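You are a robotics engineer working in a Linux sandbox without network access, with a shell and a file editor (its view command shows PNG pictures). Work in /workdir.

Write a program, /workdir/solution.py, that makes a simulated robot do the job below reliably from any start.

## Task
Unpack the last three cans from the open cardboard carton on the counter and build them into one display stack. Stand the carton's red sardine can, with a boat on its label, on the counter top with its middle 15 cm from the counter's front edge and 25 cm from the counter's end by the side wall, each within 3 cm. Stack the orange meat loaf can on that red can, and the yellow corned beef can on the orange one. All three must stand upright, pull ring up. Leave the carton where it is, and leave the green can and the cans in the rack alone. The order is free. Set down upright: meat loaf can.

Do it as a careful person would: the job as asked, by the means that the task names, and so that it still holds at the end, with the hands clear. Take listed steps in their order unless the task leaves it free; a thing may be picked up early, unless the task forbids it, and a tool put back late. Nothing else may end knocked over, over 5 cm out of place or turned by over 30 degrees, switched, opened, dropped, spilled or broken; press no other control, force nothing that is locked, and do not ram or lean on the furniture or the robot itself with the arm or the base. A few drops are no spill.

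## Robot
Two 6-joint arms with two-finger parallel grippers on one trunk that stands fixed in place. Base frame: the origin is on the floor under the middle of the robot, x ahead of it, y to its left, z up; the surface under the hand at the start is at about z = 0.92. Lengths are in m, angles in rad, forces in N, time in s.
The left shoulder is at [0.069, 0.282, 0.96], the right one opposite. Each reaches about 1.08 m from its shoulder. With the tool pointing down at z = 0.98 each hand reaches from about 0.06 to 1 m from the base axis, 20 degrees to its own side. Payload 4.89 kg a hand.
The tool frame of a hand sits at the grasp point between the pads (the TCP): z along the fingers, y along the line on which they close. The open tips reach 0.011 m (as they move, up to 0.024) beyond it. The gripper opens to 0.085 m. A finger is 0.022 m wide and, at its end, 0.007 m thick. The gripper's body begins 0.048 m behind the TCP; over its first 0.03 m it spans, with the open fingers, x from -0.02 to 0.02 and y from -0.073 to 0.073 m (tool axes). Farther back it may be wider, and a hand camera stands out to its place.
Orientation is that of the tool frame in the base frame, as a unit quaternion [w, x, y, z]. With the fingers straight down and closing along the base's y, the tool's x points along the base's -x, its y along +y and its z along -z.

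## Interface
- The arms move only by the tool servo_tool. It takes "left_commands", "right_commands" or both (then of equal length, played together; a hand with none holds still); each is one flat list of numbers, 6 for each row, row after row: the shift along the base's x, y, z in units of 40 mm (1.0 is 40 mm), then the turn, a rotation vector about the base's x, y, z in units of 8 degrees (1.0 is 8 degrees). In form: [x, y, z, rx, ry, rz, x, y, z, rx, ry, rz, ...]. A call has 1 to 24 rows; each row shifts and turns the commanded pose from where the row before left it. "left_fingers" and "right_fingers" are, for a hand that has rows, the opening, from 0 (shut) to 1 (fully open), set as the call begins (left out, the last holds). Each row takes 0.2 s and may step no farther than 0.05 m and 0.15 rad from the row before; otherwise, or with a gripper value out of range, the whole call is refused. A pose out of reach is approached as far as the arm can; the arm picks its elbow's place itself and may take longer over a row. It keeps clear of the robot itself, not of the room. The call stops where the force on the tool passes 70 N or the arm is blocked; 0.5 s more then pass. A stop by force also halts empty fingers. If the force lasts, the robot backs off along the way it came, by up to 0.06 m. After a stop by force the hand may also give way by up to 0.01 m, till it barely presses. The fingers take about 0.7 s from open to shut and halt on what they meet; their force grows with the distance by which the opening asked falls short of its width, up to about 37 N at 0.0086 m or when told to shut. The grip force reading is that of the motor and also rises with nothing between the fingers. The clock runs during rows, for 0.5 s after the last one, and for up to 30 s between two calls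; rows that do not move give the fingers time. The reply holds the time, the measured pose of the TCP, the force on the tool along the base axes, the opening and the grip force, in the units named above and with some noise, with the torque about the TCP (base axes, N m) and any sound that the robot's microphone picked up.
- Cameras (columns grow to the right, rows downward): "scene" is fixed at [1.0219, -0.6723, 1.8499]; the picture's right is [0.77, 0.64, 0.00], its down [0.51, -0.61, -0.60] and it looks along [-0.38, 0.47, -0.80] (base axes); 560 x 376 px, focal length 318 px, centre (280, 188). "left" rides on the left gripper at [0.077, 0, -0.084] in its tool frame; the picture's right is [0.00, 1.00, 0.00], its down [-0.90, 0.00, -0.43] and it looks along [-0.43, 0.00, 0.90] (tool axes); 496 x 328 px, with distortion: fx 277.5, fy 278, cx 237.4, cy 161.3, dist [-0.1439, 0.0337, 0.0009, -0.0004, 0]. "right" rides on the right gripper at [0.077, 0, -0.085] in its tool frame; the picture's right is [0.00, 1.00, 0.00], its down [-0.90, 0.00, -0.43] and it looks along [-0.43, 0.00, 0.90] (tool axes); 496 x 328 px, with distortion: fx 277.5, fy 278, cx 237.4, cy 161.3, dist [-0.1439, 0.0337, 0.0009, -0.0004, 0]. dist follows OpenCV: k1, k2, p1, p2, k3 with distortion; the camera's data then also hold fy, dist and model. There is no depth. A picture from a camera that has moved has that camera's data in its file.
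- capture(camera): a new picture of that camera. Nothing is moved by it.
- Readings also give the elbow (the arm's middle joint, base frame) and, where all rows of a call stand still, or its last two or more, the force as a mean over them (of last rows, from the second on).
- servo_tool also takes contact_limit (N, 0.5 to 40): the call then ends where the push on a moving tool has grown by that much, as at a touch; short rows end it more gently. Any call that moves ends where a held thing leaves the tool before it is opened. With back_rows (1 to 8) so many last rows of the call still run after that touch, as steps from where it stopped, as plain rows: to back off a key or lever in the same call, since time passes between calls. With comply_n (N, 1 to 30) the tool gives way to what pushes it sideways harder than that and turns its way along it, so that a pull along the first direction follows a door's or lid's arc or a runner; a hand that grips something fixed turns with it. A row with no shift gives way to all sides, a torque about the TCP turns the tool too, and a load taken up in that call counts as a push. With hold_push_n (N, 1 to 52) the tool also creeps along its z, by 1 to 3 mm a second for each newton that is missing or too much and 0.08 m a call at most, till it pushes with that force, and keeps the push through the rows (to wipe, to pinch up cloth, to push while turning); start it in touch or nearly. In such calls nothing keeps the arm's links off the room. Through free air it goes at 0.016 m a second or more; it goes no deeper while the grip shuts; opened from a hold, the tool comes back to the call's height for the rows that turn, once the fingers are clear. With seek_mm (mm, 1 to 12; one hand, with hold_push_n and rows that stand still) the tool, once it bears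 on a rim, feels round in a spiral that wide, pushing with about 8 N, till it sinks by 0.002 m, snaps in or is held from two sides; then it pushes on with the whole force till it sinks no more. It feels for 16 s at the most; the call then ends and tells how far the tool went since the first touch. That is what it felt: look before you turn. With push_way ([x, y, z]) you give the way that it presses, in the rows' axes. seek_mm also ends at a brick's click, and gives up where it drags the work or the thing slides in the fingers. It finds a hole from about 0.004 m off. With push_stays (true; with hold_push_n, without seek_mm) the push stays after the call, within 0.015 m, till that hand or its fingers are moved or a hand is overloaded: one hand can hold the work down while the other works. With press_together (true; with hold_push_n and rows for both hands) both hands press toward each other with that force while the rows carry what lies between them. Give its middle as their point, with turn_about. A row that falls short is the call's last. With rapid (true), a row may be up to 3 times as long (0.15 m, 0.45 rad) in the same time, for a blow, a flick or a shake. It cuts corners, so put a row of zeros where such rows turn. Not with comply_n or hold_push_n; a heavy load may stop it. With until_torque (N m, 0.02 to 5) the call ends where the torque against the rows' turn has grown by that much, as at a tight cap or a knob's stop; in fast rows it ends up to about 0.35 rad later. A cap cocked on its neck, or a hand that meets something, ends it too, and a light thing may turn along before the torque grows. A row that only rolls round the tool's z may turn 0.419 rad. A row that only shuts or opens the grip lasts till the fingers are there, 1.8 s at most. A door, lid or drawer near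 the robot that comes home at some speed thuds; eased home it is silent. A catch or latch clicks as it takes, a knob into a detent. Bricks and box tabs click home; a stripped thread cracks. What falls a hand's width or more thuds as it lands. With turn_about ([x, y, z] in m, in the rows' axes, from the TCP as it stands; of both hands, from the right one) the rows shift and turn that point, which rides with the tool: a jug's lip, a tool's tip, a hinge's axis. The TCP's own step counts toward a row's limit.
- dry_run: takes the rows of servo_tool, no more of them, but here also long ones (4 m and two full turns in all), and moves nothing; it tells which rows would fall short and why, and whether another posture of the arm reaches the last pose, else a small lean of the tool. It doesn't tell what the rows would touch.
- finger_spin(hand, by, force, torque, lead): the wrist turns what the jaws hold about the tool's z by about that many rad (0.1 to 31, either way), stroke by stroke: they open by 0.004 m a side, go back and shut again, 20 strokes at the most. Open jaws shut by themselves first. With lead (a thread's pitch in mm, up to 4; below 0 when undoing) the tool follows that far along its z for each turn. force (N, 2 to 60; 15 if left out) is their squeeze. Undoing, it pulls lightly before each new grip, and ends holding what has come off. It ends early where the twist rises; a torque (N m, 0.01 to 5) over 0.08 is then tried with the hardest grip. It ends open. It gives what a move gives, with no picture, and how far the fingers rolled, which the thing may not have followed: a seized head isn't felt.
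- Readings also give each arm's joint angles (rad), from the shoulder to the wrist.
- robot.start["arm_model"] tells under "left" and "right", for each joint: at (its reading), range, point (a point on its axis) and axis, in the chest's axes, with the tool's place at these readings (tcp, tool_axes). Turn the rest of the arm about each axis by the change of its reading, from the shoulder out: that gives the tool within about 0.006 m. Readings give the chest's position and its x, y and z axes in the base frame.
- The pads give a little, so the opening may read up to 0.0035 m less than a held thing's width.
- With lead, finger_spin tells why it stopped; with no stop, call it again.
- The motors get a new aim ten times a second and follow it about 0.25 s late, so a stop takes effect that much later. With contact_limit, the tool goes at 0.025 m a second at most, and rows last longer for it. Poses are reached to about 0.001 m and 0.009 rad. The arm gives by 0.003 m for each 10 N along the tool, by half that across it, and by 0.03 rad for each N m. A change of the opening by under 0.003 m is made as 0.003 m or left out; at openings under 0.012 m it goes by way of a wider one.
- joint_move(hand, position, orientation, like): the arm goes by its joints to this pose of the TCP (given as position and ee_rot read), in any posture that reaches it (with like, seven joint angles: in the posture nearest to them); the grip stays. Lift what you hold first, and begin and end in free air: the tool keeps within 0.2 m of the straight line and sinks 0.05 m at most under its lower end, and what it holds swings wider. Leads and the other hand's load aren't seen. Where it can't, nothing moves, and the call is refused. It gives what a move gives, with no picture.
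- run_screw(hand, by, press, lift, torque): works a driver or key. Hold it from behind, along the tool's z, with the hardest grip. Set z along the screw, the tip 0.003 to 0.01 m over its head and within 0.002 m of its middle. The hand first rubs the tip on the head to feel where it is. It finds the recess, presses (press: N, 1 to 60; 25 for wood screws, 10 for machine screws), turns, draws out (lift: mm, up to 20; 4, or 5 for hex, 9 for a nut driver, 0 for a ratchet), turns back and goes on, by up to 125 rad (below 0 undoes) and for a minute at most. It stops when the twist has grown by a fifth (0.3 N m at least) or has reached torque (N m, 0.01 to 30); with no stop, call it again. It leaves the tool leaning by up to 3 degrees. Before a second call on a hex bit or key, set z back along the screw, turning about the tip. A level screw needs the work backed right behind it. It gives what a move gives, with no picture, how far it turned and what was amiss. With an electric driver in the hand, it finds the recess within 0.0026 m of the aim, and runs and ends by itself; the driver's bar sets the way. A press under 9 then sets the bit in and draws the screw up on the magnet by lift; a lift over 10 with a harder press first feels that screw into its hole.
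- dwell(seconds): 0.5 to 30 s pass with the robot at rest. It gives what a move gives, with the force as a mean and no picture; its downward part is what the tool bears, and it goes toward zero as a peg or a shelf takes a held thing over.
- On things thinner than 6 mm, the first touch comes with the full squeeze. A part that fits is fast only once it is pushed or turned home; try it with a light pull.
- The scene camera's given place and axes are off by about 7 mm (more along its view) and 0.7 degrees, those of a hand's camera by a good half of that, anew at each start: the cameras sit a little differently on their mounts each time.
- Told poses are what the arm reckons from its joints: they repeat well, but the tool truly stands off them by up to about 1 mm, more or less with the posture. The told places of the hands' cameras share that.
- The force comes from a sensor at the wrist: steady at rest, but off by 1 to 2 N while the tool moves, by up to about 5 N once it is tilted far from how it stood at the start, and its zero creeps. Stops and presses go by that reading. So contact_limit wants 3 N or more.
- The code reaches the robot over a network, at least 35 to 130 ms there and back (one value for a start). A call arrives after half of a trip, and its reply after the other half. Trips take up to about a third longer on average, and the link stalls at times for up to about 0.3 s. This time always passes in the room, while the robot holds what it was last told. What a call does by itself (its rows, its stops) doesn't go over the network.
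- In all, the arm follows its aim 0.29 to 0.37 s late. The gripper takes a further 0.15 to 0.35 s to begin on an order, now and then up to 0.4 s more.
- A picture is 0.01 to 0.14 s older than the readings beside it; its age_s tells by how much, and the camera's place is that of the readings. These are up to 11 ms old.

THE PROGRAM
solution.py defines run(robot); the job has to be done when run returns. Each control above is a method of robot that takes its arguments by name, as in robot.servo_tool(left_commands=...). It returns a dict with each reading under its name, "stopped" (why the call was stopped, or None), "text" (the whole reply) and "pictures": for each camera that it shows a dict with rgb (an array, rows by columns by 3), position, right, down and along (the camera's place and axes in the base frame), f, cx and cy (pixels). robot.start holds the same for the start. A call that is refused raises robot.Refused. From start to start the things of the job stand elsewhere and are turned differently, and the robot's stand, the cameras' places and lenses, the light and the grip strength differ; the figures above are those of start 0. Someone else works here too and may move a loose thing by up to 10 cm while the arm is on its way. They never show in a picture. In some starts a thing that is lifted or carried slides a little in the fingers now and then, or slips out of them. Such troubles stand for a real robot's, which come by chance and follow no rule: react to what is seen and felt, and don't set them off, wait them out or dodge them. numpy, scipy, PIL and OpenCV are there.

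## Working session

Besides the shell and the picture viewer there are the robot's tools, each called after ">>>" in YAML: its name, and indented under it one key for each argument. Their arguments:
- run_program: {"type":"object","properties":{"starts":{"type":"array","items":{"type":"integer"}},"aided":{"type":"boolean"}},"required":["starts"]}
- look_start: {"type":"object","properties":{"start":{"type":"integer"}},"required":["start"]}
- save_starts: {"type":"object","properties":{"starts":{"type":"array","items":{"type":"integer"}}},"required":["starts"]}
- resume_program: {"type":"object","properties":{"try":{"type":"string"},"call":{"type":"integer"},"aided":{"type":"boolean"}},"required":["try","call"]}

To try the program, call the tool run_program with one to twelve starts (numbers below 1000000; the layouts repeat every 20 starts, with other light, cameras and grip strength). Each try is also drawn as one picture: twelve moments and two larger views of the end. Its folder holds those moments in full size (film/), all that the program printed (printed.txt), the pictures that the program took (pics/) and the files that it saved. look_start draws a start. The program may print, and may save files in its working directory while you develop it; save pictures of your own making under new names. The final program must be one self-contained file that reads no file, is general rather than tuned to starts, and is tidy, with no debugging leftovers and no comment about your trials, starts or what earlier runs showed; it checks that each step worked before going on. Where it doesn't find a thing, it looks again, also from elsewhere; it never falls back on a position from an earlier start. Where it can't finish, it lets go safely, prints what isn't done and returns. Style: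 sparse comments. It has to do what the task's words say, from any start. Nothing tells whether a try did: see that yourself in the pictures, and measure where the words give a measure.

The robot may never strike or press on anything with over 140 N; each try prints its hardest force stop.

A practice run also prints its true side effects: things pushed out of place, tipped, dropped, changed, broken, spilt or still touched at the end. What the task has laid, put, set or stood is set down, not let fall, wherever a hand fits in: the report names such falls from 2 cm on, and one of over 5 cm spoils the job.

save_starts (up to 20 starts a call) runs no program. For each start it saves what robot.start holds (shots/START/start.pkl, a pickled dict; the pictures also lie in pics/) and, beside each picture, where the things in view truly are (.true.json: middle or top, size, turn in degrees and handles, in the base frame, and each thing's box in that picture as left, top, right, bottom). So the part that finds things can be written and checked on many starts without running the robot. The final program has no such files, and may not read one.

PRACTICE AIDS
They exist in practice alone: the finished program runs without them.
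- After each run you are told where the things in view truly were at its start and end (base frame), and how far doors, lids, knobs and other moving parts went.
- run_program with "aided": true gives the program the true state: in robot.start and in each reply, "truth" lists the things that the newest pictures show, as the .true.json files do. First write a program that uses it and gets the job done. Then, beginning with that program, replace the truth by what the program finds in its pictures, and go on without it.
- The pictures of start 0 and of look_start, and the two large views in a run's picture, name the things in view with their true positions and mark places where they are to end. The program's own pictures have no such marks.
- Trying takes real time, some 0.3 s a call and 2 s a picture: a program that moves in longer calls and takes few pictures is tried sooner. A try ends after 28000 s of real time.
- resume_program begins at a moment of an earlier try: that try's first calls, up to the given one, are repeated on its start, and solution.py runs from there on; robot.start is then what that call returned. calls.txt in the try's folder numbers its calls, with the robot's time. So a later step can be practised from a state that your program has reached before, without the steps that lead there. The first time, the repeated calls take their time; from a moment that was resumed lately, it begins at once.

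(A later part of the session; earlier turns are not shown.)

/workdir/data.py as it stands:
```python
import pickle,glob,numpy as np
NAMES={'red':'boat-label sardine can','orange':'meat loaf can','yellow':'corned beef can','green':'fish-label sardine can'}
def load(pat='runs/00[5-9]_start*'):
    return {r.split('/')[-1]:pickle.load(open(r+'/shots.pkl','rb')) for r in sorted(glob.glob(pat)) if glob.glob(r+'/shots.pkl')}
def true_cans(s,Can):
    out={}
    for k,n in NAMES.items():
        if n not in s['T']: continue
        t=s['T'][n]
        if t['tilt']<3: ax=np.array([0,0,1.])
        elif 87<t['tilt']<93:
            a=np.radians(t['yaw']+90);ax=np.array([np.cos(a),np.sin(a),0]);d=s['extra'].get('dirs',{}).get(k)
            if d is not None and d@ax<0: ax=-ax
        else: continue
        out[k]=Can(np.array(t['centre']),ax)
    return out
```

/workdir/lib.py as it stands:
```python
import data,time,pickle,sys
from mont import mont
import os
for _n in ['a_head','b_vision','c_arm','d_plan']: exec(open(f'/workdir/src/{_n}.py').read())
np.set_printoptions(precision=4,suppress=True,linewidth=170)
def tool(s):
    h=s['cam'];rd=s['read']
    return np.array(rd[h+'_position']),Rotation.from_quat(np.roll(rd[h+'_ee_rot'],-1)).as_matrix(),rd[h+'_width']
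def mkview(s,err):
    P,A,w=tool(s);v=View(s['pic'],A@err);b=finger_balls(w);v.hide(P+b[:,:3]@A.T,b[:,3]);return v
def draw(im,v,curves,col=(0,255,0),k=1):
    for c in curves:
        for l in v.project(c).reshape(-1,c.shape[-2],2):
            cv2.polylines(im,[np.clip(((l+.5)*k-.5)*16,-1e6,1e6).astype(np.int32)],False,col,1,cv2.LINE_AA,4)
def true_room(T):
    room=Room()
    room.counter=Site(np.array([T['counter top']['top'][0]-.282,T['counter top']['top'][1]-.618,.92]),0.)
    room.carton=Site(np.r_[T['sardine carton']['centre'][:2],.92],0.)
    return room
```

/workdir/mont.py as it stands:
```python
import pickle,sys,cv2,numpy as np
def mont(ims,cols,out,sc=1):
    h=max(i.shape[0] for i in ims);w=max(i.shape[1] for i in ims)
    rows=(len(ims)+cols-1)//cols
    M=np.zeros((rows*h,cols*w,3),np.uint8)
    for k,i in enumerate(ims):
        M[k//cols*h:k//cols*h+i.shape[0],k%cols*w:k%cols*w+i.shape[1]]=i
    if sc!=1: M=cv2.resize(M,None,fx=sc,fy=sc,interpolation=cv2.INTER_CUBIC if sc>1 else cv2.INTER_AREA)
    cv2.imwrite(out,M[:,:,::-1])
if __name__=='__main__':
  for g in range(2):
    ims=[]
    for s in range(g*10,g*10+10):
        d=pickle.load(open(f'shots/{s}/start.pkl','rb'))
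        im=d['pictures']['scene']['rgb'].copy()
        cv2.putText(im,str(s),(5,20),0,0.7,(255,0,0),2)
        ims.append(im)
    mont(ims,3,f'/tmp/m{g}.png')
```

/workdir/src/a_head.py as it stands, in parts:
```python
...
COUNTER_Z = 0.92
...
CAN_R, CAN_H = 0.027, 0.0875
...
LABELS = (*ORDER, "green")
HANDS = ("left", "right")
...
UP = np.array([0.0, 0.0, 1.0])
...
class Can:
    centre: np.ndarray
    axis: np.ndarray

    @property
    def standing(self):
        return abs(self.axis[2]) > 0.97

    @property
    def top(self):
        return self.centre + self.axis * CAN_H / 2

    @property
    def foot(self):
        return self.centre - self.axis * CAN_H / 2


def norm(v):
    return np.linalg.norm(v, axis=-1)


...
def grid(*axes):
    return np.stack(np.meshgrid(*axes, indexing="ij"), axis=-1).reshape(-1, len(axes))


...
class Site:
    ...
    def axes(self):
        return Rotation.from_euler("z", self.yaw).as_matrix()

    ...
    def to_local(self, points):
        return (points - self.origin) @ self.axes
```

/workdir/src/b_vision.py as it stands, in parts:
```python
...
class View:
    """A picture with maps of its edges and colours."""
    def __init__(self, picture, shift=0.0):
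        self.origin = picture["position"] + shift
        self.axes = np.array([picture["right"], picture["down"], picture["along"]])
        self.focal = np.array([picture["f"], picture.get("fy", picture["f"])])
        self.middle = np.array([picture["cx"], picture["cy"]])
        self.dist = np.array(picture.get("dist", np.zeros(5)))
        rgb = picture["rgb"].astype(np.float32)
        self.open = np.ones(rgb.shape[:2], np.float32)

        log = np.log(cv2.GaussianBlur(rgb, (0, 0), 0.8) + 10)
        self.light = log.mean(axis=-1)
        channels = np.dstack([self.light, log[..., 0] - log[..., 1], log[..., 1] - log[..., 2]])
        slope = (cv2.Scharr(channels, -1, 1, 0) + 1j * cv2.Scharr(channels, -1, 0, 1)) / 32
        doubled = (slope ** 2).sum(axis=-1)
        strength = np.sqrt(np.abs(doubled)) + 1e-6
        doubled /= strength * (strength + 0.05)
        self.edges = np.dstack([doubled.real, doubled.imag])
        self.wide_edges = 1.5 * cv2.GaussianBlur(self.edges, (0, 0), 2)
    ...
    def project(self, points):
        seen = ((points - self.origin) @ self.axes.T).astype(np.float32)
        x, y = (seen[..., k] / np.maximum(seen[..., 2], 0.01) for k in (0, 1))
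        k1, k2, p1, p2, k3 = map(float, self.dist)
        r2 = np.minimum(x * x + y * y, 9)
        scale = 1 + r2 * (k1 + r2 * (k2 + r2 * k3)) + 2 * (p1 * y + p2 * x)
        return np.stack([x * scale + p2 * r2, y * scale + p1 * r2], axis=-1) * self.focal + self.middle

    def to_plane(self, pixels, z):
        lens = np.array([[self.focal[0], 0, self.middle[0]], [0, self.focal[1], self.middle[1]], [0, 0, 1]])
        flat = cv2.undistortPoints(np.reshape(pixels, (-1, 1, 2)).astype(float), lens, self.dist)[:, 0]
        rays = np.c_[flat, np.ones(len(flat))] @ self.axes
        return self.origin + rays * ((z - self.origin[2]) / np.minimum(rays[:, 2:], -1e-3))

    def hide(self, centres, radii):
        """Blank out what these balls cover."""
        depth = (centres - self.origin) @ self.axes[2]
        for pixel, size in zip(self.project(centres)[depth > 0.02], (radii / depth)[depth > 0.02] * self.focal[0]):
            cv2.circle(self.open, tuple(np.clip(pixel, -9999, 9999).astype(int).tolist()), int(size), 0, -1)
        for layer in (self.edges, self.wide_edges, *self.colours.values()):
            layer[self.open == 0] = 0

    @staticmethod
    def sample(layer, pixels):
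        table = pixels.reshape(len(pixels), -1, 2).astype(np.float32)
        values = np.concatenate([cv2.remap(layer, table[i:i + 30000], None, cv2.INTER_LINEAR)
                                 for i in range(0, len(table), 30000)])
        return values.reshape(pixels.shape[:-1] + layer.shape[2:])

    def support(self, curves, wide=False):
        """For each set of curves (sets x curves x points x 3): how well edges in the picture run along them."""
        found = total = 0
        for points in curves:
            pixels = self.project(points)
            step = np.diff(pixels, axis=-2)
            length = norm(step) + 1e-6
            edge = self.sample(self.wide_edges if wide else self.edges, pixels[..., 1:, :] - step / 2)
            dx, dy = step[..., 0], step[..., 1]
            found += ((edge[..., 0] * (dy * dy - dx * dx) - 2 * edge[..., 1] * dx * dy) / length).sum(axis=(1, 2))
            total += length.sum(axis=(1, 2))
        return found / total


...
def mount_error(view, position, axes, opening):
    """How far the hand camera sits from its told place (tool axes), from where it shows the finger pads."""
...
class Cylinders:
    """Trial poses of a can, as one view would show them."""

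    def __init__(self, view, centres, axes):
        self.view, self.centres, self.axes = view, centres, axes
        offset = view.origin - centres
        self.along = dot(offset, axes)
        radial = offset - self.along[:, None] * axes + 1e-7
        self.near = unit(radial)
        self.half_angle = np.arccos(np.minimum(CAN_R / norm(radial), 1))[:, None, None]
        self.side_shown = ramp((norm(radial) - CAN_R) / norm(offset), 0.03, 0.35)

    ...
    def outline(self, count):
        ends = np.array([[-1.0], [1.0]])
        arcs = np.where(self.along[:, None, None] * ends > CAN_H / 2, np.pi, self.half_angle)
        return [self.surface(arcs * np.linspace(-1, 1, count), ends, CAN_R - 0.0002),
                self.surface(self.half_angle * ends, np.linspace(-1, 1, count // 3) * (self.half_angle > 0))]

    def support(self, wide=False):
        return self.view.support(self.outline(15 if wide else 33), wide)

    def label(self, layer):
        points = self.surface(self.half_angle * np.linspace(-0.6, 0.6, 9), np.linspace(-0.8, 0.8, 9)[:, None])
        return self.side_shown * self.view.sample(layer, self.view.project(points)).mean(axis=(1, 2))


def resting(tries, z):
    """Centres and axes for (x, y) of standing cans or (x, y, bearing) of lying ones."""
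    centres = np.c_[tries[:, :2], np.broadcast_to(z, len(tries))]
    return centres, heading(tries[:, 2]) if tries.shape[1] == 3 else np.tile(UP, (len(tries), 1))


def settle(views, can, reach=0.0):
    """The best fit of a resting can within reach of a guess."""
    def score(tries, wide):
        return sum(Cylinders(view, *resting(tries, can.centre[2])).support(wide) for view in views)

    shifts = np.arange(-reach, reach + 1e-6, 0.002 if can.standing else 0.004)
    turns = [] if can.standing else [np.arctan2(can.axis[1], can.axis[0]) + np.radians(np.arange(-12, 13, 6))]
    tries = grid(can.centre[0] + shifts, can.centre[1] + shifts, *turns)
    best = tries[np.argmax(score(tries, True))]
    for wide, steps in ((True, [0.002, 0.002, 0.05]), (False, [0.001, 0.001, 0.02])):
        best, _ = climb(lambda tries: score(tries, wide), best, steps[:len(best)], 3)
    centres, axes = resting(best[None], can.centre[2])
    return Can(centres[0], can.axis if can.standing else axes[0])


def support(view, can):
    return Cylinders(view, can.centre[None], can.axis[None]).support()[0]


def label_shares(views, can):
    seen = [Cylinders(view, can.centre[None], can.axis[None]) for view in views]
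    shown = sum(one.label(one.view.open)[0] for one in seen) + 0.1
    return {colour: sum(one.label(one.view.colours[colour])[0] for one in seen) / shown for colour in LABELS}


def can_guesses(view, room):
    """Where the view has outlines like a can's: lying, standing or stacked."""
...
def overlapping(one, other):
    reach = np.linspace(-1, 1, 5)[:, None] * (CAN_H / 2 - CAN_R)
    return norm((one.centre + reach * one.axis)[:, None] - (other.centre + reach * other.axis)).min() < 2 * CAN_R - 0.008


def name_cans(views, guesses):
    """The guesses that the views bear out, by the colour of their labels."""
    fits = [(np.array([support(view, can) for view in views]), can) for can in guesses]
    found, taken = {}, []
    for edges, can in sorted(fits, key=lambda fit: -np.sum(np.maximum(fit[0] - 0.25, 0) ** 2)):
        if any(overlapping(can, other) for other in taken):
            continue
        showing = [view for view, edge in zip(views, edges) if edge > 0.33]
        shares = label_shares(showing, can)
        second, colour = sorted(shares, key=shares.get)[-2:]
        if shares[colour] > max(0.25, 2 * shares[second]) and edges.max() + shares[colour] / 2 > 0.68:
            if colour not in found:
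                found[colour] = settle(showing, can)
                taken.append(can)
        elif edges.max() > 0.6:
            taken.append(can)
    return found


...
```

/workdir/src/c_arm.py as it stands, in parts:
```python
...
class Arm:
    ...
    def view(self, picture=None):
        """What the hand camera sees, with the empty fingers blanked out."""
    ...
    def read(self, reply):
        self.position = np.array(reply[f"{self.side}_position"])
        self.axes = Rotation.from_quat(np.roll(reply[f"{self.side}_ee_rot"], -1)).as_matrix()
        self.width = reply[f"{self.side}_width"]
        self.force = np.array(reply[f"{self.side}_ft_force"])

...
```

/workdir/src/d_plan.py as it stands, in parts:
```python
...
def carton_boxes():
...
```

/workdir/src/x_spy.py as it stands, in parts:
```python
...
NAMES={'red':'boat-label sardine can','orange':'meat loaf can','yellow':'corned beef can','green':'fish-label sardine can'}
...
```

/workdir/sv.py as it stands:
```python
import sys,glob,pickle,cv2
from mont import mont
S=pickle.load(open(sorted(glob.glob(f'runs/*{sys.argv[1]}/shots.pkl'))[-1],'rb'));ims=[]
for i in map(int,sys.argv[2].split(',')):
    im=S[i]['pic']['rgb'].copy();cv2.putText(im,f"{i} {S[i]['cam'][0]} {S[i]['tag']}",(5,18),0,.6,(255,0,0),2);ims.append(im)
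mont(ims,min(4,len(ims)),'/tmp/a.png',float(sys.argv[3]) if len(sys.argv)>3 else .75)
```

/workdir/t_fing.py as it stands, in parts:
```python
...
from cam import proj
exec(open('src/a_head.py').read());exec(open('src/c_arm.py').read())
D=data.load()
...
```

```bash
cd /workdir && cp -r src src_v1 && python3 - <<'EOF'
import re
def sub(path,old,new,n=1):
    s=open(path).read();assert s.count(old)>=1,(path,old);open(path,'w').write(s.replace(old,new) if n==0 else s.replace(old,new,n))
A,B='src/a_head.py','src/b_vision.py'
sub(A,'''    axis: np.ndarray

''','''    axis: np.ndarray
    covered: bool = False

''')
sub(B,'''        self.open = np.ones(rgb.shape[:2], np.float32)
''','''        self.open = np.ones(rgb.shape[:2], np.float32)
        self.sight = np.full(rgb.shape[:2], 9, np.float32)
''')
sub(B,'''    def to_plane(self, pixels, z):
        lens = np.array([[self.focal[0], 0, self.middle[0]], [0, self.focal[1], self.middle[1]], [0, 0, 1]])
        flat = cv2.undistortPoints(np.reshape(pixels, (-1, 1, 2)).astype(float), lens, self.dist)[:, 0]
        rays = np.c_[flat, np.ones(len(flat))] @ self.axes
        return''','''    def rays(self, pixels):
        lens = np.array([[self.focal[0], 0, self.middle[0]], [0, self.focal[1], self.middle[1]], [0, 0, 1]])
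        flat = cv2.undistortPoints(np.reshape(pixels, (-1, 1, 2)).astype(float), lens, self.dist)[:, 0]
        return np.c_[flat, np.ones(len(flat))] @ self.axes

    def to_plane(self, pixels, z):
        rays = self.rays(pixels)
        return''')
sub(B,'''        for layer in (self.edges, self.wide_edges, *self.colours.values()):
            layer[self.open == 0] = 0
''','''        for layer in (self.sight, self.edges, self.wide_edges, *self.colours.values()):
            layer[self.open == 0] = 0

    def block(self, site, boxes):
        """End the lines of sight where they meet these boxes."""
        rays = self.rays(grid(*map(np.arange, self.sight.shape))[:, ::-1]) @ site.axes + 1e-9
        for box in boxes:
            low, high = (np.array(box) - site.to_local(self.origin))[:, None] / rays
            enter, leave = np.minimum(low, high).max(axis=-1), np.maximum(low, high).min(axis=-1)
            depth = np.where((enter > 0) & (enter < leave), enter + 0.008, 9)
            np.minimum(self.sight, depth.reshape(self.sight.shape), out=self.sight, casting="same_kind")

    def shows(self, points, pixels):
        return self.sample(self.sight, pixels) > np.abs((points - self.origin) @ self.axes[2])
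''')
sub(B,'''    def support(self, curves, wide=False):
        """For each set of curves (sets x curves x points x 3): how well edges in the picture run along them."""
        found = total = 0
        for points in curves:
            pixels = self.project(points)
            step = np.diff(pixels, axis=-2)
            length = norm(step) + 1e-6
            edge = self.sample(self.wide_edges if wide else self.edges, pixels[..., 1:, :] - step / 2)
            dx, dy = step[..., 0], step[..., 1]
            found += ((edge[..., 0] * (dy * dy - dx * dx) - 2 * edge[..., 1] * dx * dy) / length).sum(axis=(1, 2))
            total += length.sum(axis=(1, 2))
        return found / total
''','''    def support(self, curves, wide=False, hidden_weight=1.0):
        """For each set of curves (sets x curves x points x 3): how well edges in the picture run along them."""
        found = total = 0
        for points in curves:
            pixels = self.project(points)
            step = np.diff(pixels, axis=-2)
            middles, length = pixels[..., 1:, :] - step / 2, norm(step) + 1e-6
            edge = self.sample(self.wide_edges if wide else self.edges, middles)
            shown = self.shows(points[..., 1:, :], middles)
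            dx, dy = step[..., 0], step[..., 1]
            along = (edge[..., 0] * (dy * dy - dx * dx) - 2 * edge[..., 1] * dx * dy) / length
            found += np.sum(along * shown, axis=(1, 2))
            total += np.sum(length * np.where(shown, 1, hidden_weight), axis=(1, 2))
        return found / total
''')
sub(B,'''    def __init__(self, view, centres, axes):
        self.view, self.centres, self.axes = view, centres, axes
''','''    def __init__(self, view, centres, axes, covered=False):
        self.view, self.centres, self.axes, self.covered = view, centres, axes, covered

''')
sub(B,'''covered

        offset''','''covered
        offset''')
sub(B,'''        arcs = np.where(self.along[:, None, None] * ends > CAN_H / 2, np.pi, self.half_angle)
''','''        arcs = np.where((self.along[:, None, None] * ends > CAN_H / 2) & (not self.covered), np.pi, self.half_angle)
''')
sub(B,'''        return self.view.support(self.outline(15 if wide else 33), wide)
''','''        return self.view.support(self.outline(15 if wide else 33), wide, hidden_weight=0.45)
''')
sub(B,'''        return self.side_shown * self.view.sample(layer, self.view.project(points)).mean(axis=(1, 2))
''','''        pixels = self.view.project(points)
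        return self.side_shown * np.mean(self.view.sample(layer, pixels) * self.view.shows(points, pixels), axis=(1, 2))
''')
sub(B,'''Cylinders(view, *resting(tries, can.centre[2])).support(wide)''','''Cylinders(view, *resting(tries, can.centre[2]), can.covered).support(wide)''')
sub(B,'''    return Can(centres[0], can.axis if can.standing else axes[0])


def support(view, can):
    return Cylinders(view, can.centre[None], can.axis[None]).support()[0]


def label_shares(views, can):
    seen = [Cylinders(view, can.centre[None], can.axis[None]) for view in views]
    shown = sum(one.label(one.view.open)[0] for one in seen) + 0.1
    return {colour: sum(one.label(one.view.colours[colour])[0] for one in seen) / shown for colour in LABELS}
''','''    return Can(centres[0], can.axis if can.standing else axes[0], can.covered)


def as_seen(view, can):
    return Cylinders(view, can.centre[None], can.axis[None], can.covered)


def support(view, can):
    return as_seen(view, can).support()[0]


def label_colour(views, can):
    """The colour that clearly leads on the can's label, and its share of the label."""
    seen = [as_seen(view, can) for view in views]
    shown = sum(one.label(one.view.open)[0] for one in seen) + 0.1
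    shares = {colour: sum(one.label(one.view.colours[colour])[0] for one in seen) / shown for colour in LABELS}
    second, colour = sorted(shares, key=shares.get)[-2:]
    return colour, shares[colour] * (shares[colour] > 2 * shares[second])
''')
sub(B,'''        shares = label_shares(showing, can)
        second, colour = sorted(shares, key=shares.get)[-2:]
        if shares[colour] > max(0.25, 2 * shares[second]) and edges.max() + shares[colour] / 2 > 0.68:
            if colour not in found:
                found[colour] = settle(showing, can)
                taken.append(can)
        elif edges.max() > 0.6:
            taken.append(can)
    return found
''','''        colour, share = label_colour(showing, can)
        if share > 0.25 and edges.max() + share / 2 > 0.68:
            if colour not in found:
                found[colour] = settle(showing, can)
                taken.append(can)
        elif edges.max() > 0.6:
            taken.append(can)
    for can in sorted(taken, key=lambda can: can.centre[2]):
        found.update(carriers(views, can))
    return found


def carriers(views, can):
    """The cans under a stacked one, by the colour of their labels."""
    found = {}
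    while can.centre[2] > COUNTER_Z + CAN_H:
        can = Can(can.centre - CAN_H * UP, UP, covered=True)
        showing = [view for view in views if as_seen(view, can).label(view.open)[0] > 0.7]
        if not showing:
            break
        can = settle(showing, can, 0.01)
        colour, share = label_colour(showing, can)
        if share > 0.12 and max(support(view, can) for view in showing) > 0.25:
            found[colour] = can
    return found
''')
EOF
cat > t_sur.py <<'EOF'
from lib import *
import itertools
D=data.load(sys.argv[1]);maxv=int(sys.argv[2]) if len(sys.argv)>2 else 4
def cal(S,h):
    es=[mount_error(View(s['pic']),*tool(s)) for s in [s for s in S if s['cam']==h and tool(s)[2]>.08][:2]]
    return max(es,key=lambda x:x[1])[0] if es else np.zeros(3)
def tc(s):
    out=data.true_cans(s,Can)
    for k,n in data.NAMES.items():
        if n in s['T'] and s['T'][n]['tilt']>177: out[k]=Can(np.array(s['T'][n]['centre']),UP)
    return out
for r,S in D.items():
    E={h:cal(S,h) for h in HANDS};ng=0
    for tag,g in itertools.groupby(enumerate(S),key=lambda x:x[1]['tag']):
        g=list(g)
        if 'survey' not in tag: continue
        ng+=1
        if ng>9: break
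        g=g[:maxv];T=g[-1][1]['T'];room=true_room(T);views=[];G=[];line=[];t0=time.time()
        for i,s in g:
            v=mkview(s,E[s['cam']]);v.block(room.carton,carton_boxes()[1:]);views.append(v);G+=can_guesses(v,room)
        F=name_cans(views,G);C=tc(g[-1][1])
        for k in LABELS:
            if k in F and k in C: line.append('%s%s%.0f'%(k[0],'c'*F[k].covered,1000*norm(F[k].centre-C[k].centre))+('' if abs(F[k].axis@C[k].axis)>.99 else '!ax'))
            elif k!='green': line.append(k[0]+('?' if k in F else '-'))
        print(r,g[0][0],len(g),*line,'%.1fs'%(time.time()-t0),flush=True)
EOF
python3 t_sur.py 'runs/01[01]*' 4
```

```text
010_start1 1 2 r4 o4 y2 g3 2.2s
010_start1 15 2 rc4 oc3 y2 g6 1.9s
011_start10 0 2 r2 o2 y1 g3 1.9s
011_start10 3 2 r2 o2 y0 g2 2.1s
011_start10 7 2 r1 o2 y1 1.9s
011_start10 13 4 r- o2 y1 g2 3.3s
011_start10 29 3 r3 o- y0 g4 2.5s
011_start10 33 4 r2 o- y0 g3 3.3s
011_start10 43 4 r2 o2 y1 g2 3.4s
011_start10 48 4 r2 o- y1 g2 3.4s
011_start10 58 4 r2 o- y1 g2 3.3s
011_start111 0 2 r1 o1 y1 g1 1.6s
011_start111 7 2 r1 o2 y1 g2 1.7s
011_start111 14 3 rc1 o2 y1 g3 2.4s
011_start111 18 3 rc1 o4 y1 g3 2.4s
011_start111 25 3 rc2 oc1 y1 g3 2.3s
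011_start112 0 2 r3 o2 y3 g6 1.5s
011_start112 14 2 rc1 oc2 y6 g3 1.4s
011_start33 1 2 r3 o2 y2 g6 1.4s
011_start33 5 4 r4 o3 y2 g6 2.7s
011_start33 11 3 r3 o2 y3 2.1s
011_start33 22 4 rc2 oc4 y2 g4 2.9s
011_start33 55 4 rc4 oc3 y1 g5 2.8s
011_start56 1 2 r2 o1 y1 g4 1.5s
011_start56 13 2 rc5 o4 y1 1.5s
011_start56 18 4 rc1 o1 y5 g4 2.7s
011_start56 23 3 rc3 o2 y2 g5 1.9s
011_start56 27 4 rc1 o1 y1 2.8s
011_start56 34 3 rc1 o2 y3 g4 2.1s
011_start56 41 3 rc1 oc1 y1 2.1s
011_start9 0 2 r2 o1 y2 g5 1.5s
011_start9 12 2 rc2 o1 y9 1.5s
011_start9 16 3 rc6 o5 y1 g2 2.1s
011_start9 21 3 rc5 o2 y1 g1 2.1s
011_start9 39 4 rc2 oc2 y1 g2 2.8s
```

```bash
cd /workdir && python3 lg.py 011_start10 50 260 | cut -c1-200 | head -20; python3 sv.py 011_start10 13,14,15,16,29,30,31,33 0.8 && echo ok
```

```text
 l 53.5 14 [.552 -.228 1.147] F [.5,.9,.0] w .008 STOP12 held thud r[.549,-.103,.947]/90
# survey 1.8s y[.649 .192 .968]^ o[.588 .116 .968]^ g[.768 -.214 .964][-0. -0. -1.] r[.534 -.106 .947][-.1 1. 0.] s8 TRUE r[.535,-.104,.947]/90 o[.59,.118,.968]/0 y[.65,.193,.968]/0
# find_ring .3s y[.649 .192 .968]^ o[.588 .116 .968]^ g[.768 -.214 .964][-0. -0. -1.] r[.538 -.106 .947][-.1 1. 0.] s10 TRUE r[.535,-.104,.947]/90 o[.59,.118,.968]/0 y[.65,.193,.968]/0
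# plan .6s None s10 
# plan .8s None s10 
# plan 1.1s 'left',[.54,-.136,.957,-1.485,-.087],1.570 s10 
 l 106.6 24 [.571 .448 1.082] F [.1,.0,.1] w .039 STOP24 held thud r[.574,.347,.958]/105
# survey 7.6s y[.649 .192 .968]^ o[.588 .117 .968]^ r[.564 .34 .947][-.1 1. 0.] s21 TRUE r[.567,.345,.947]/90 o[.59,.118,.968]/0 y[.65,.193,.968]/0
# find_ring .2s y[.649 .192 .968]^ o[.588 .117 .968]^ r[.567 .346 .947][-.1 1. 0.] s23 TRUE r[.567,.345,.947]/90 o[.59,.118,.968]/0 y[.65,.193,.968]/0
# plan .4s 'left',[.563,.379,.951,-1.471,.785],.0 s23 
 l 192.8 22 [.532 -.271 .997] F [.6,1.7,.6] w .053 STOP17 force r[.535,-.272,.964]/0
# plan 1.2s 'left',[.588,.117,.991,-2.967,-.436],.0 s27 
 l 205.0 16 [.592 .118 1.044] F [-1.7,.8,2.6] w .066 STOP7 force thud 
# survey 2.5s y[.648 .192 .968]^ o[.588 .117 .968]^ r[.534 -.268 .964]^ s31 TRUE r[.535,-.272,.964]/0 o[.59,.118,.968]/0 y[.65,.193,.968]/0
# plan 1.3s 'left',[.588,.117,.991,-1.047,-.349],.0 s31 
 l 234.1 16 [.591 .12 1.007] F [-.9,-.5,1.8] w .066 STOP14 force o[.59,.116,.968]/0 y[.649,.191,.968]/0
ok
```

View /tmp/a.png

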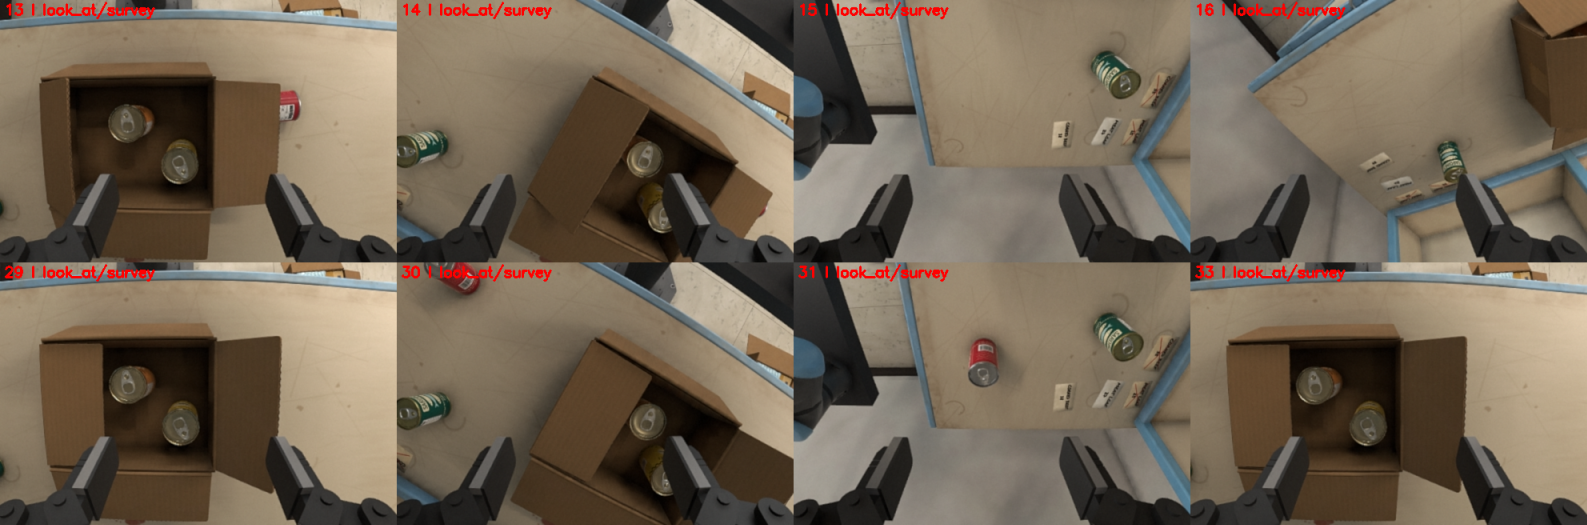

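```bash
cd /workdir && cat >> lib.py <<'EOF'
def cal(S,h):
    es=[mount_error(View(s['pic']),*tool(s)) for s in [s for s in S if s['cam']==h and tool(s)[2]>.08][:2]]
    return max(es,key=lambda x:x[1])[0] if es else np.zeros(3)
def tc(s):
    out=data.true_cans(s,Can)
    for k,n in data.NAMES.items():
        if n in s['T'] and s['T'][n]['tilt']>177: out[k]=Can(np.array(s['T'][n]['centre']),UP)
    return out
def shares(views,can):
    seen=[as_seen(v,can) for v in views];sh=sum(o.label(o.view.open)[0] for o in seen)
    return round(float(sh),2),{c[0]:round(float(sum(o.label(o.view.colours[c])[0] for o in seen)/(sh+.1)),2) for c in LABELS}
EOF
cat > /tmp/d.py <<'EOF'
import sys;sys.path.insert(0,'/workdir')
from lib import *
for r,idx in (('011_start10',(0,1,29,30,33,34)),('011_start111',(0,1)),('011_start9',(0,1)),('011_start33',(1,2)),('011_start56',(1,2)),('011_start112',(0,1)),('010_start1',(1,2))):
  S=data.load('runs/'+r)[r];E=cal(S,'left')
  for i in idx:
    s=S[i];room=true_room(s['T']);v=mkview(s,E);v.block(room.carton,carton_boxes()[1:]);c=settle([v],tc(s)['orange'])
    print(r,i,round(support(v,c),2),shares([v],c))
EOF
python3 /tmp/d.py
```

```text
011_start10 0 0.75 (0.45, {'r': 0.0, 'o': 0.36, 'y': 0.0, 'g': 0.0})
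011_start10 1 0.76 (0.63, {'r': 0.0, 'o': 0.6, 'y': 0.0, 'g': 0.0})
011_start10 29 0.74 (0.47, {'r': 0.0, 'o': 0.39, 'y': 0.0, 'g': 0.0})
011_start10 30 0.57 (0.62, {'r': 0.0, 'o': 0.09, 'y': 0.0, 'g': 0.0})
011_start10 33 0.76 (0.48, {'r': 0.0, 'o': 0.39, 'y': 0.0, 'g': 0.0})
011_start10 34 0.56 (0.61, {'r': 0.0, 'o': 0.1, 'y': 0.0, 'g': 0.0})
011_start111 0 0.71 (0.48, {'r': 0.0, 'o': 0.28, 'y': 0.0, 'g': 0.0})
011_start111 1 0.77 (0.5, {'r': 0.04, 'o': 0.47, 'y': 0.0, 'g': 0.0})
011_start9 0 0.75 (0.3, {'r': 0.0, 'o': 0.27, 'y': 0.0, 'g': 0.0})
011_start9 1 0.73 (0.7, {'r': 0.01, 'o': 0.61, 'y': 0.0, 'g': 0.0})
011_start33 1 0.72 (0.32, {'r': 0.01, 'o': 0.21, 'y': 0.0, 'g': 0.0})
011_start33 2 0.72 (0.69, {'r': 0.05, 'o': 0.48, 'y': 0.0, 'g': 0.0})
011_start56 1 0.74 (0.36, {'r': 0.0, 'o': 0.41, 'y': 0.0, 'g': 0.0})
011_start56 2 0.73 (0.66, {'r': 0.02, 'o': 0.67, 'y': 0.0, 'g': 0.0})
011_start112 0 0.74 (0.38, {'r': 0.0, 'o': 0.26, 'y': 0.0, 'g': 0.0})
011_start112 1 0.71 (0.65, {'r': 0.0, 'o': 0.61, 'y': 0.0, 'g': 0.0})
010_start1 1 0.78 (0.44, {'r': 0.0, 'o': 0.37, 'y': 0.0, 'g': 0.0})
010_start1 2 0.76 (0.55, {'r': 0.0, 'o': 0.58, 'y': 0.0, 'g': 0.0})
```

```bash
cd /workdir && cat > t_find.py <<'EOF'
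from lib import *
D=data.load(sys.argv[1]);step=int(sys.argv[2]) if len(sys.argv)>2 else 1
T0=time.time();n=0;rows=[]
for r,S in D.items():
    E={h:cal(S,h) for h in HANDS}
    for i,s in list(enumerate(S))[:45:step]:
        if s['cam']=='scene' or not(s['tag'] in('over','goal','high','mid','lying','lost') or 'look_at' in s['tag']): continue
        if any(3<s['T'][m]['tilt']<87 or 93<s['T'][m]['tilt']<177 for m in data.NAMES.values() if m in s['T']): continue
        v=mkview(s,E[s['cam']]);room=true_room(s['T']);cans=tc(s);v.block(room.carton,carton_boxes()[1:])
        G=can_guesses(v,room);n+=1
        for c in G:
            ok=[k for k,t in cans.items() if norm(c.centre-t.centre)<.012 and abs(c.axis@t.axis)>.97]
            near=any(overlapping(c,t) for t in cans.values())
            rows.append((r,i,c,support(v,c),label_colour([v],c),ok,near))
print((time.time()-T0)/n,n,len(rows)/n)
for st in (True,False):
  for ok in (True,False):
    v=[x[3] for x in rows if bool(x[5])==ok and x[2].standing==st and (ok or not x[6])];print('standing',st,'ok',ok,len(v),np.percentile(v,[0,5,25,50,75,95,99,100]).round(2))
for x in rows:
    k,sh=x[4]
    if not x[5] and sh>.1 and x[3]+sh/2>.66: print('false',*x[:2],x[2].centre.round(3),x[2].standing,'%.2f'%x[3],k,'%.2f'%sh,'near' if x[6] else '')
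    if x[5] and k!=x[5][0] and sh>.08: print('miscol',*x[:2],x[5],k,'%.2f'%sh)
EOF
(python3 t_find.py 'runs/00[78]_start*' > /tmp/f1.txt &  python3 t_find.py 'runs/01[01]_start*' > /tmp/f2.txt; wait); for f in /tmp/f1.txt /tmp/f2.txt; do grep -v near $f | head -40; grep -c near $f; done
```

```text
1.097231399817545 61 4.590163934426229
standing True ok True 149 [0.4  0.41 0.5  0.63 0.73 0.78 0.79 0.79]
standing True ok False 2 [0.58 0.58 0.59 0.59 0.59 0.59 0.59 0.59]
standing False ok True 30 [0.43 0.48 0.57 0.62 0.65 0.77 0.8  0.81]
standing False ok False 39 [0.4  0.4  0.41 0.43 0.46 0.49 0.52 0.54]
false 007_start7 2 [ 0.867 -0.158  0.964] True 0.58 green 0.44 
false 008_start27 2 [ 0.87  -0.16   0.964] True 0.59 green 0.42 
9
0.8867018150009272 131 4.320610687022901
standing True ok True 320 [0.4  0.43 0.51 0.59 0.67 0.76 0.78 0.8 ]
standing True ok False 26 [0.4  0.4  0.41 0.42 0.43 0.48 0.48 0.48]
standing False ok True 20 [0.44 0.44 0.54 0.59 0.64 0.67 0.67 0.67]
standing False ok False 99 [0.4  0.4  0.41 0.43 0.45 0.49 0.5  0.53]
false 010_start1 16 [ 0.718 -0.262  0.947] False 0.44 yellow 0.50 
false 010_start1 16 [ 0.7   -0.257  0.947] False 0.44 yellow 0.49 
false 010_start1 16 [ 0.615 -0.247  1.051] True 0.41 yellow 0.59 
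false 011_start111 25 [ 0.542 -0.387  0.947] False 0.45 yellow 0.49 
false 011_start111 25 [ 0.554 -0.474  0.947] False 0.53 yellow 0.85 
false 011_start112 15 [ 0.75  -0.265  0.947] False 0.45 yellow 0.42 
miscol 011_start56 2 ['red'] orange 0.17
false 011_start56 21 [ 0.675 -0.248  0.964] True 0.43 orange 0.61 
false 011_start56 30 [ 0.675 -0.248  0.964] True 0.40 orange 0.60 
false 011_start56 41 [ 0.578 -0.291  1.051] True 0.42 yellow 0.71 
false 011_start56 41 [ 0.577 -0.313  1.051] True 0.43 yellow 0.76 
false 011_start56 42 [ 0.752 -0.261  0.947] False 0.48 yellow 0.45 
false 011_start56 42 [ 0.812 -0.253  0.947] False 0.46 yellow 0.91 
false 011_start56 42 [ 0.828 -0.288  0.947] False 0.41 yellow 0.91 
false 011_start9 39 [ 0.586 -0.368  0.947] False 0.46 yellow 0.47 
8
```

```bash
cd /workdir && cat > moved.py <<'EOF'
import data,sys,numpy as np
for r,S in data.load('runs/'+sys.argv[1]).items():
    last={};out=[]
    for i,s in enumerate(S):
        for n,t in s['T'].items():
            if 'centre' not in t: continue
            c=np.array(t['centre']);job=n in list(data.NAMES.values())[:3]
            if n in last and np.linalg.norm(c-last[n])>.008 and (not job or (len(sys.argv)>2 and abs(c[2]-last[n][2])<.002 and c[2]<.97)): out.append('%d:%s%s'%(i,n[:14],((c-last[n])*1000).round().astype(int)))
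            last[n]=c
    if out: print(r,*out[:8])
EOF
python3 moved.py '*' j; python3 - <<'EOF'
import sys;sys.path.insert(0,'/workdir')
import data
S=data.load('runs/007_start7')['007_start7']
for n,t in S[2]['T'].items(): print(n,t.get('centre',t.get('top')))
EOF
```

```text
006_start0 7:price card[110  10   0] 7:crossed-out pr[   0 -120    0] 13:crossed-out pr[  0 120   0] 14:crossed-out pr[   0 -120    0] 15:crossed-out pr[  0 120   0] 19:price card[-110  -10    0] 20:price card[110  10   0]
007_start10 7:price card[110  10   0]
007_start2 7:price card[110  10   0] 7:crossed-out pr[   0 -120    0] 13:crossed-out pr[  0 120   0] 14:crossed-out pr[   0 -120    0] 15:crossed-out pr[  0 120   0] 18:corned beef ca[-9 -2  0] 23:price card[-110  -10    0] 24:price card[110  10   0]
007_start3 7:price card[110  10   0] 7:crossed-out pr[   0 -120    0] 13:crossed-out pr[  0 120   0] 14:crossed-out pr[   0 -120    0] 19:price card[-110  -10    0] 20:price card[110  10   0]
007_start5 7:price card[110  10   0] 7:crossed-out pr[   0 -120    0] 18:crossed-out pr[  0 120   0] 19:crossed-out pr[   0 -120    0] 20:crossed-out pr[  0 120   0]
007_start6 7:price card[110  10   0] 7:crossed-out pr[   0 -120    0] 13:crossed-out pr[  0 120   0] 14:crossed-out pr[   0 -120    0] 19:price card[-110  -10    0] 20:price card[110  10   0]
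007_start7 7:price card[110  10   0] 7:crossed-out pr[   0 -120    0] 13:crossed-out pr[  0 120   0] 14:crossed-out pr[   0 -120    0] 19:price card[-110  -10    0] 20:price card[110  10   0]
007_start8 7:price card[110  10   0] 7:crossed-out pr[   0 -120    0] 12:meat loaf can[15 -4  0] 17:crossed-out pr[  0 120   0] 18:crossed-out pr[   0 -120    0] 22:fish-label sar[328 404  20] 23:fish-label sar[-328 -404  -20] 23:price card[-110  -10    0]
007_start9 7:price card[110  10   0] 7:crossed-out pr[   0 -120    0] 9:price card[-110  -10    0]
008_start27 7:price card[110  10   0] 9:price card[-110  -10    0] 10:price card[110  10   0] 25:coin[-35 -35   0] 26:coin[-35  25   0]
008_start30 7:price card[110  10   0] 19:crossed-out pr[  0 120   0] 23:coin[-35  25   0] 26:coin[ 35 -25   0]
008_start42 7:price card[110  10   0] 8:crossed-out pr[  0 120   0] 10:crossed-out pr[   0 -120    0] 19:crossed-out pr[  0 120   0] 21:price card[-110  -10    0] 23:coin[70 10  0] 24:fish-label sar[271 755  20] 25:coin[-35 -35   0]
008_start61 7:price card[110  10   0] 7:crossed-out pr[   0 -120    0] 8:crossed-out pr[  0 120   0] 10:price card[-110  -10    0] 11:price card[110  10   0] 11:crossed-out pr[   0 -120    0] 24:coin[-70 -10   0]
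010_start1 5:crossed-out pr[   0 -120    0] 9:crossed-out pr[  0 120   0] 13:price card[-110  -10    0] 14:price card[110  10   0]
011_start10 3:boat-label sar[ -3 -13   0] 9:price card[110  10   0] 11:price card[-110  -10    0] 12:sardine carton[ 0  6 28] 12:price card[110  10   0] 13:sardine carton[ 0 78  3] 18:crossed-out pr[   0 -120    0] 19:price card[-110  -10    0]
011_start111 4:crossed-out pr[   0 -120    0] 7:meat loaf can[19 -4  0] 11:crossed-out pr[  0 120   0] 23:price card[-110  -10    0]
011_start112 4:crossed-out pr[   0 -120    0] 8:crossed-out pr[  0 120   0] 12:price card[-110  -10    0] 13:price card[110  10   0]
011_start33 9:crossed-out pr[   0 -120    0] 9:price card[110  10   0] 11:crossed-out pr[  0 120   0] 11:price card[-110  -10    0] 16:price card[110  10   0] 21:price card[-110  -10    0] 30:crossed-out pr[   0 -120    0] 30:price card[110  10   0]
011_start56 5:crossed-out pr[   0 -120    0] 9:crossed-out pr[  0 120   0] 13:sardine carton[29 40  0] 13:sardine carton[29 40  0] 13:sardine carton[29 40  0] 13:sardine carton[29 40  0] 13:sardine carton[29 40  0] 15:price card[-110  -10    0]
011_start9 4:crossed-out pr[   0 -120    0] 4:price card[110  10   0] 8:crossed-out pr[  0 120   0] 12:price card[-110  -10    0] 14:crossed-out pr[   0 -120    0] 14:price card[110  10   0] 16:corned beef ca[26  7  0] 20:price card[-110  -10    0]
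boat-label sardine can [0.75, 0.097, 0.968]
counter top [0.77, 0.15, 0.92]
meat loaf can [0.69, 0.172, 0.968]
corned beef can [0.75, 0.247, 0.968]
sardine carton front flap [0.608, 0.172, 0.983]
sardine carton left flap [0.72, 0.343, 1.017]
sardine carton [0.72, 0.172, 0.97]
sardine carton right flap [0.72, 0.001, 1.017]
sardine carton back flap [0.86, 0.172, 1.016]
```

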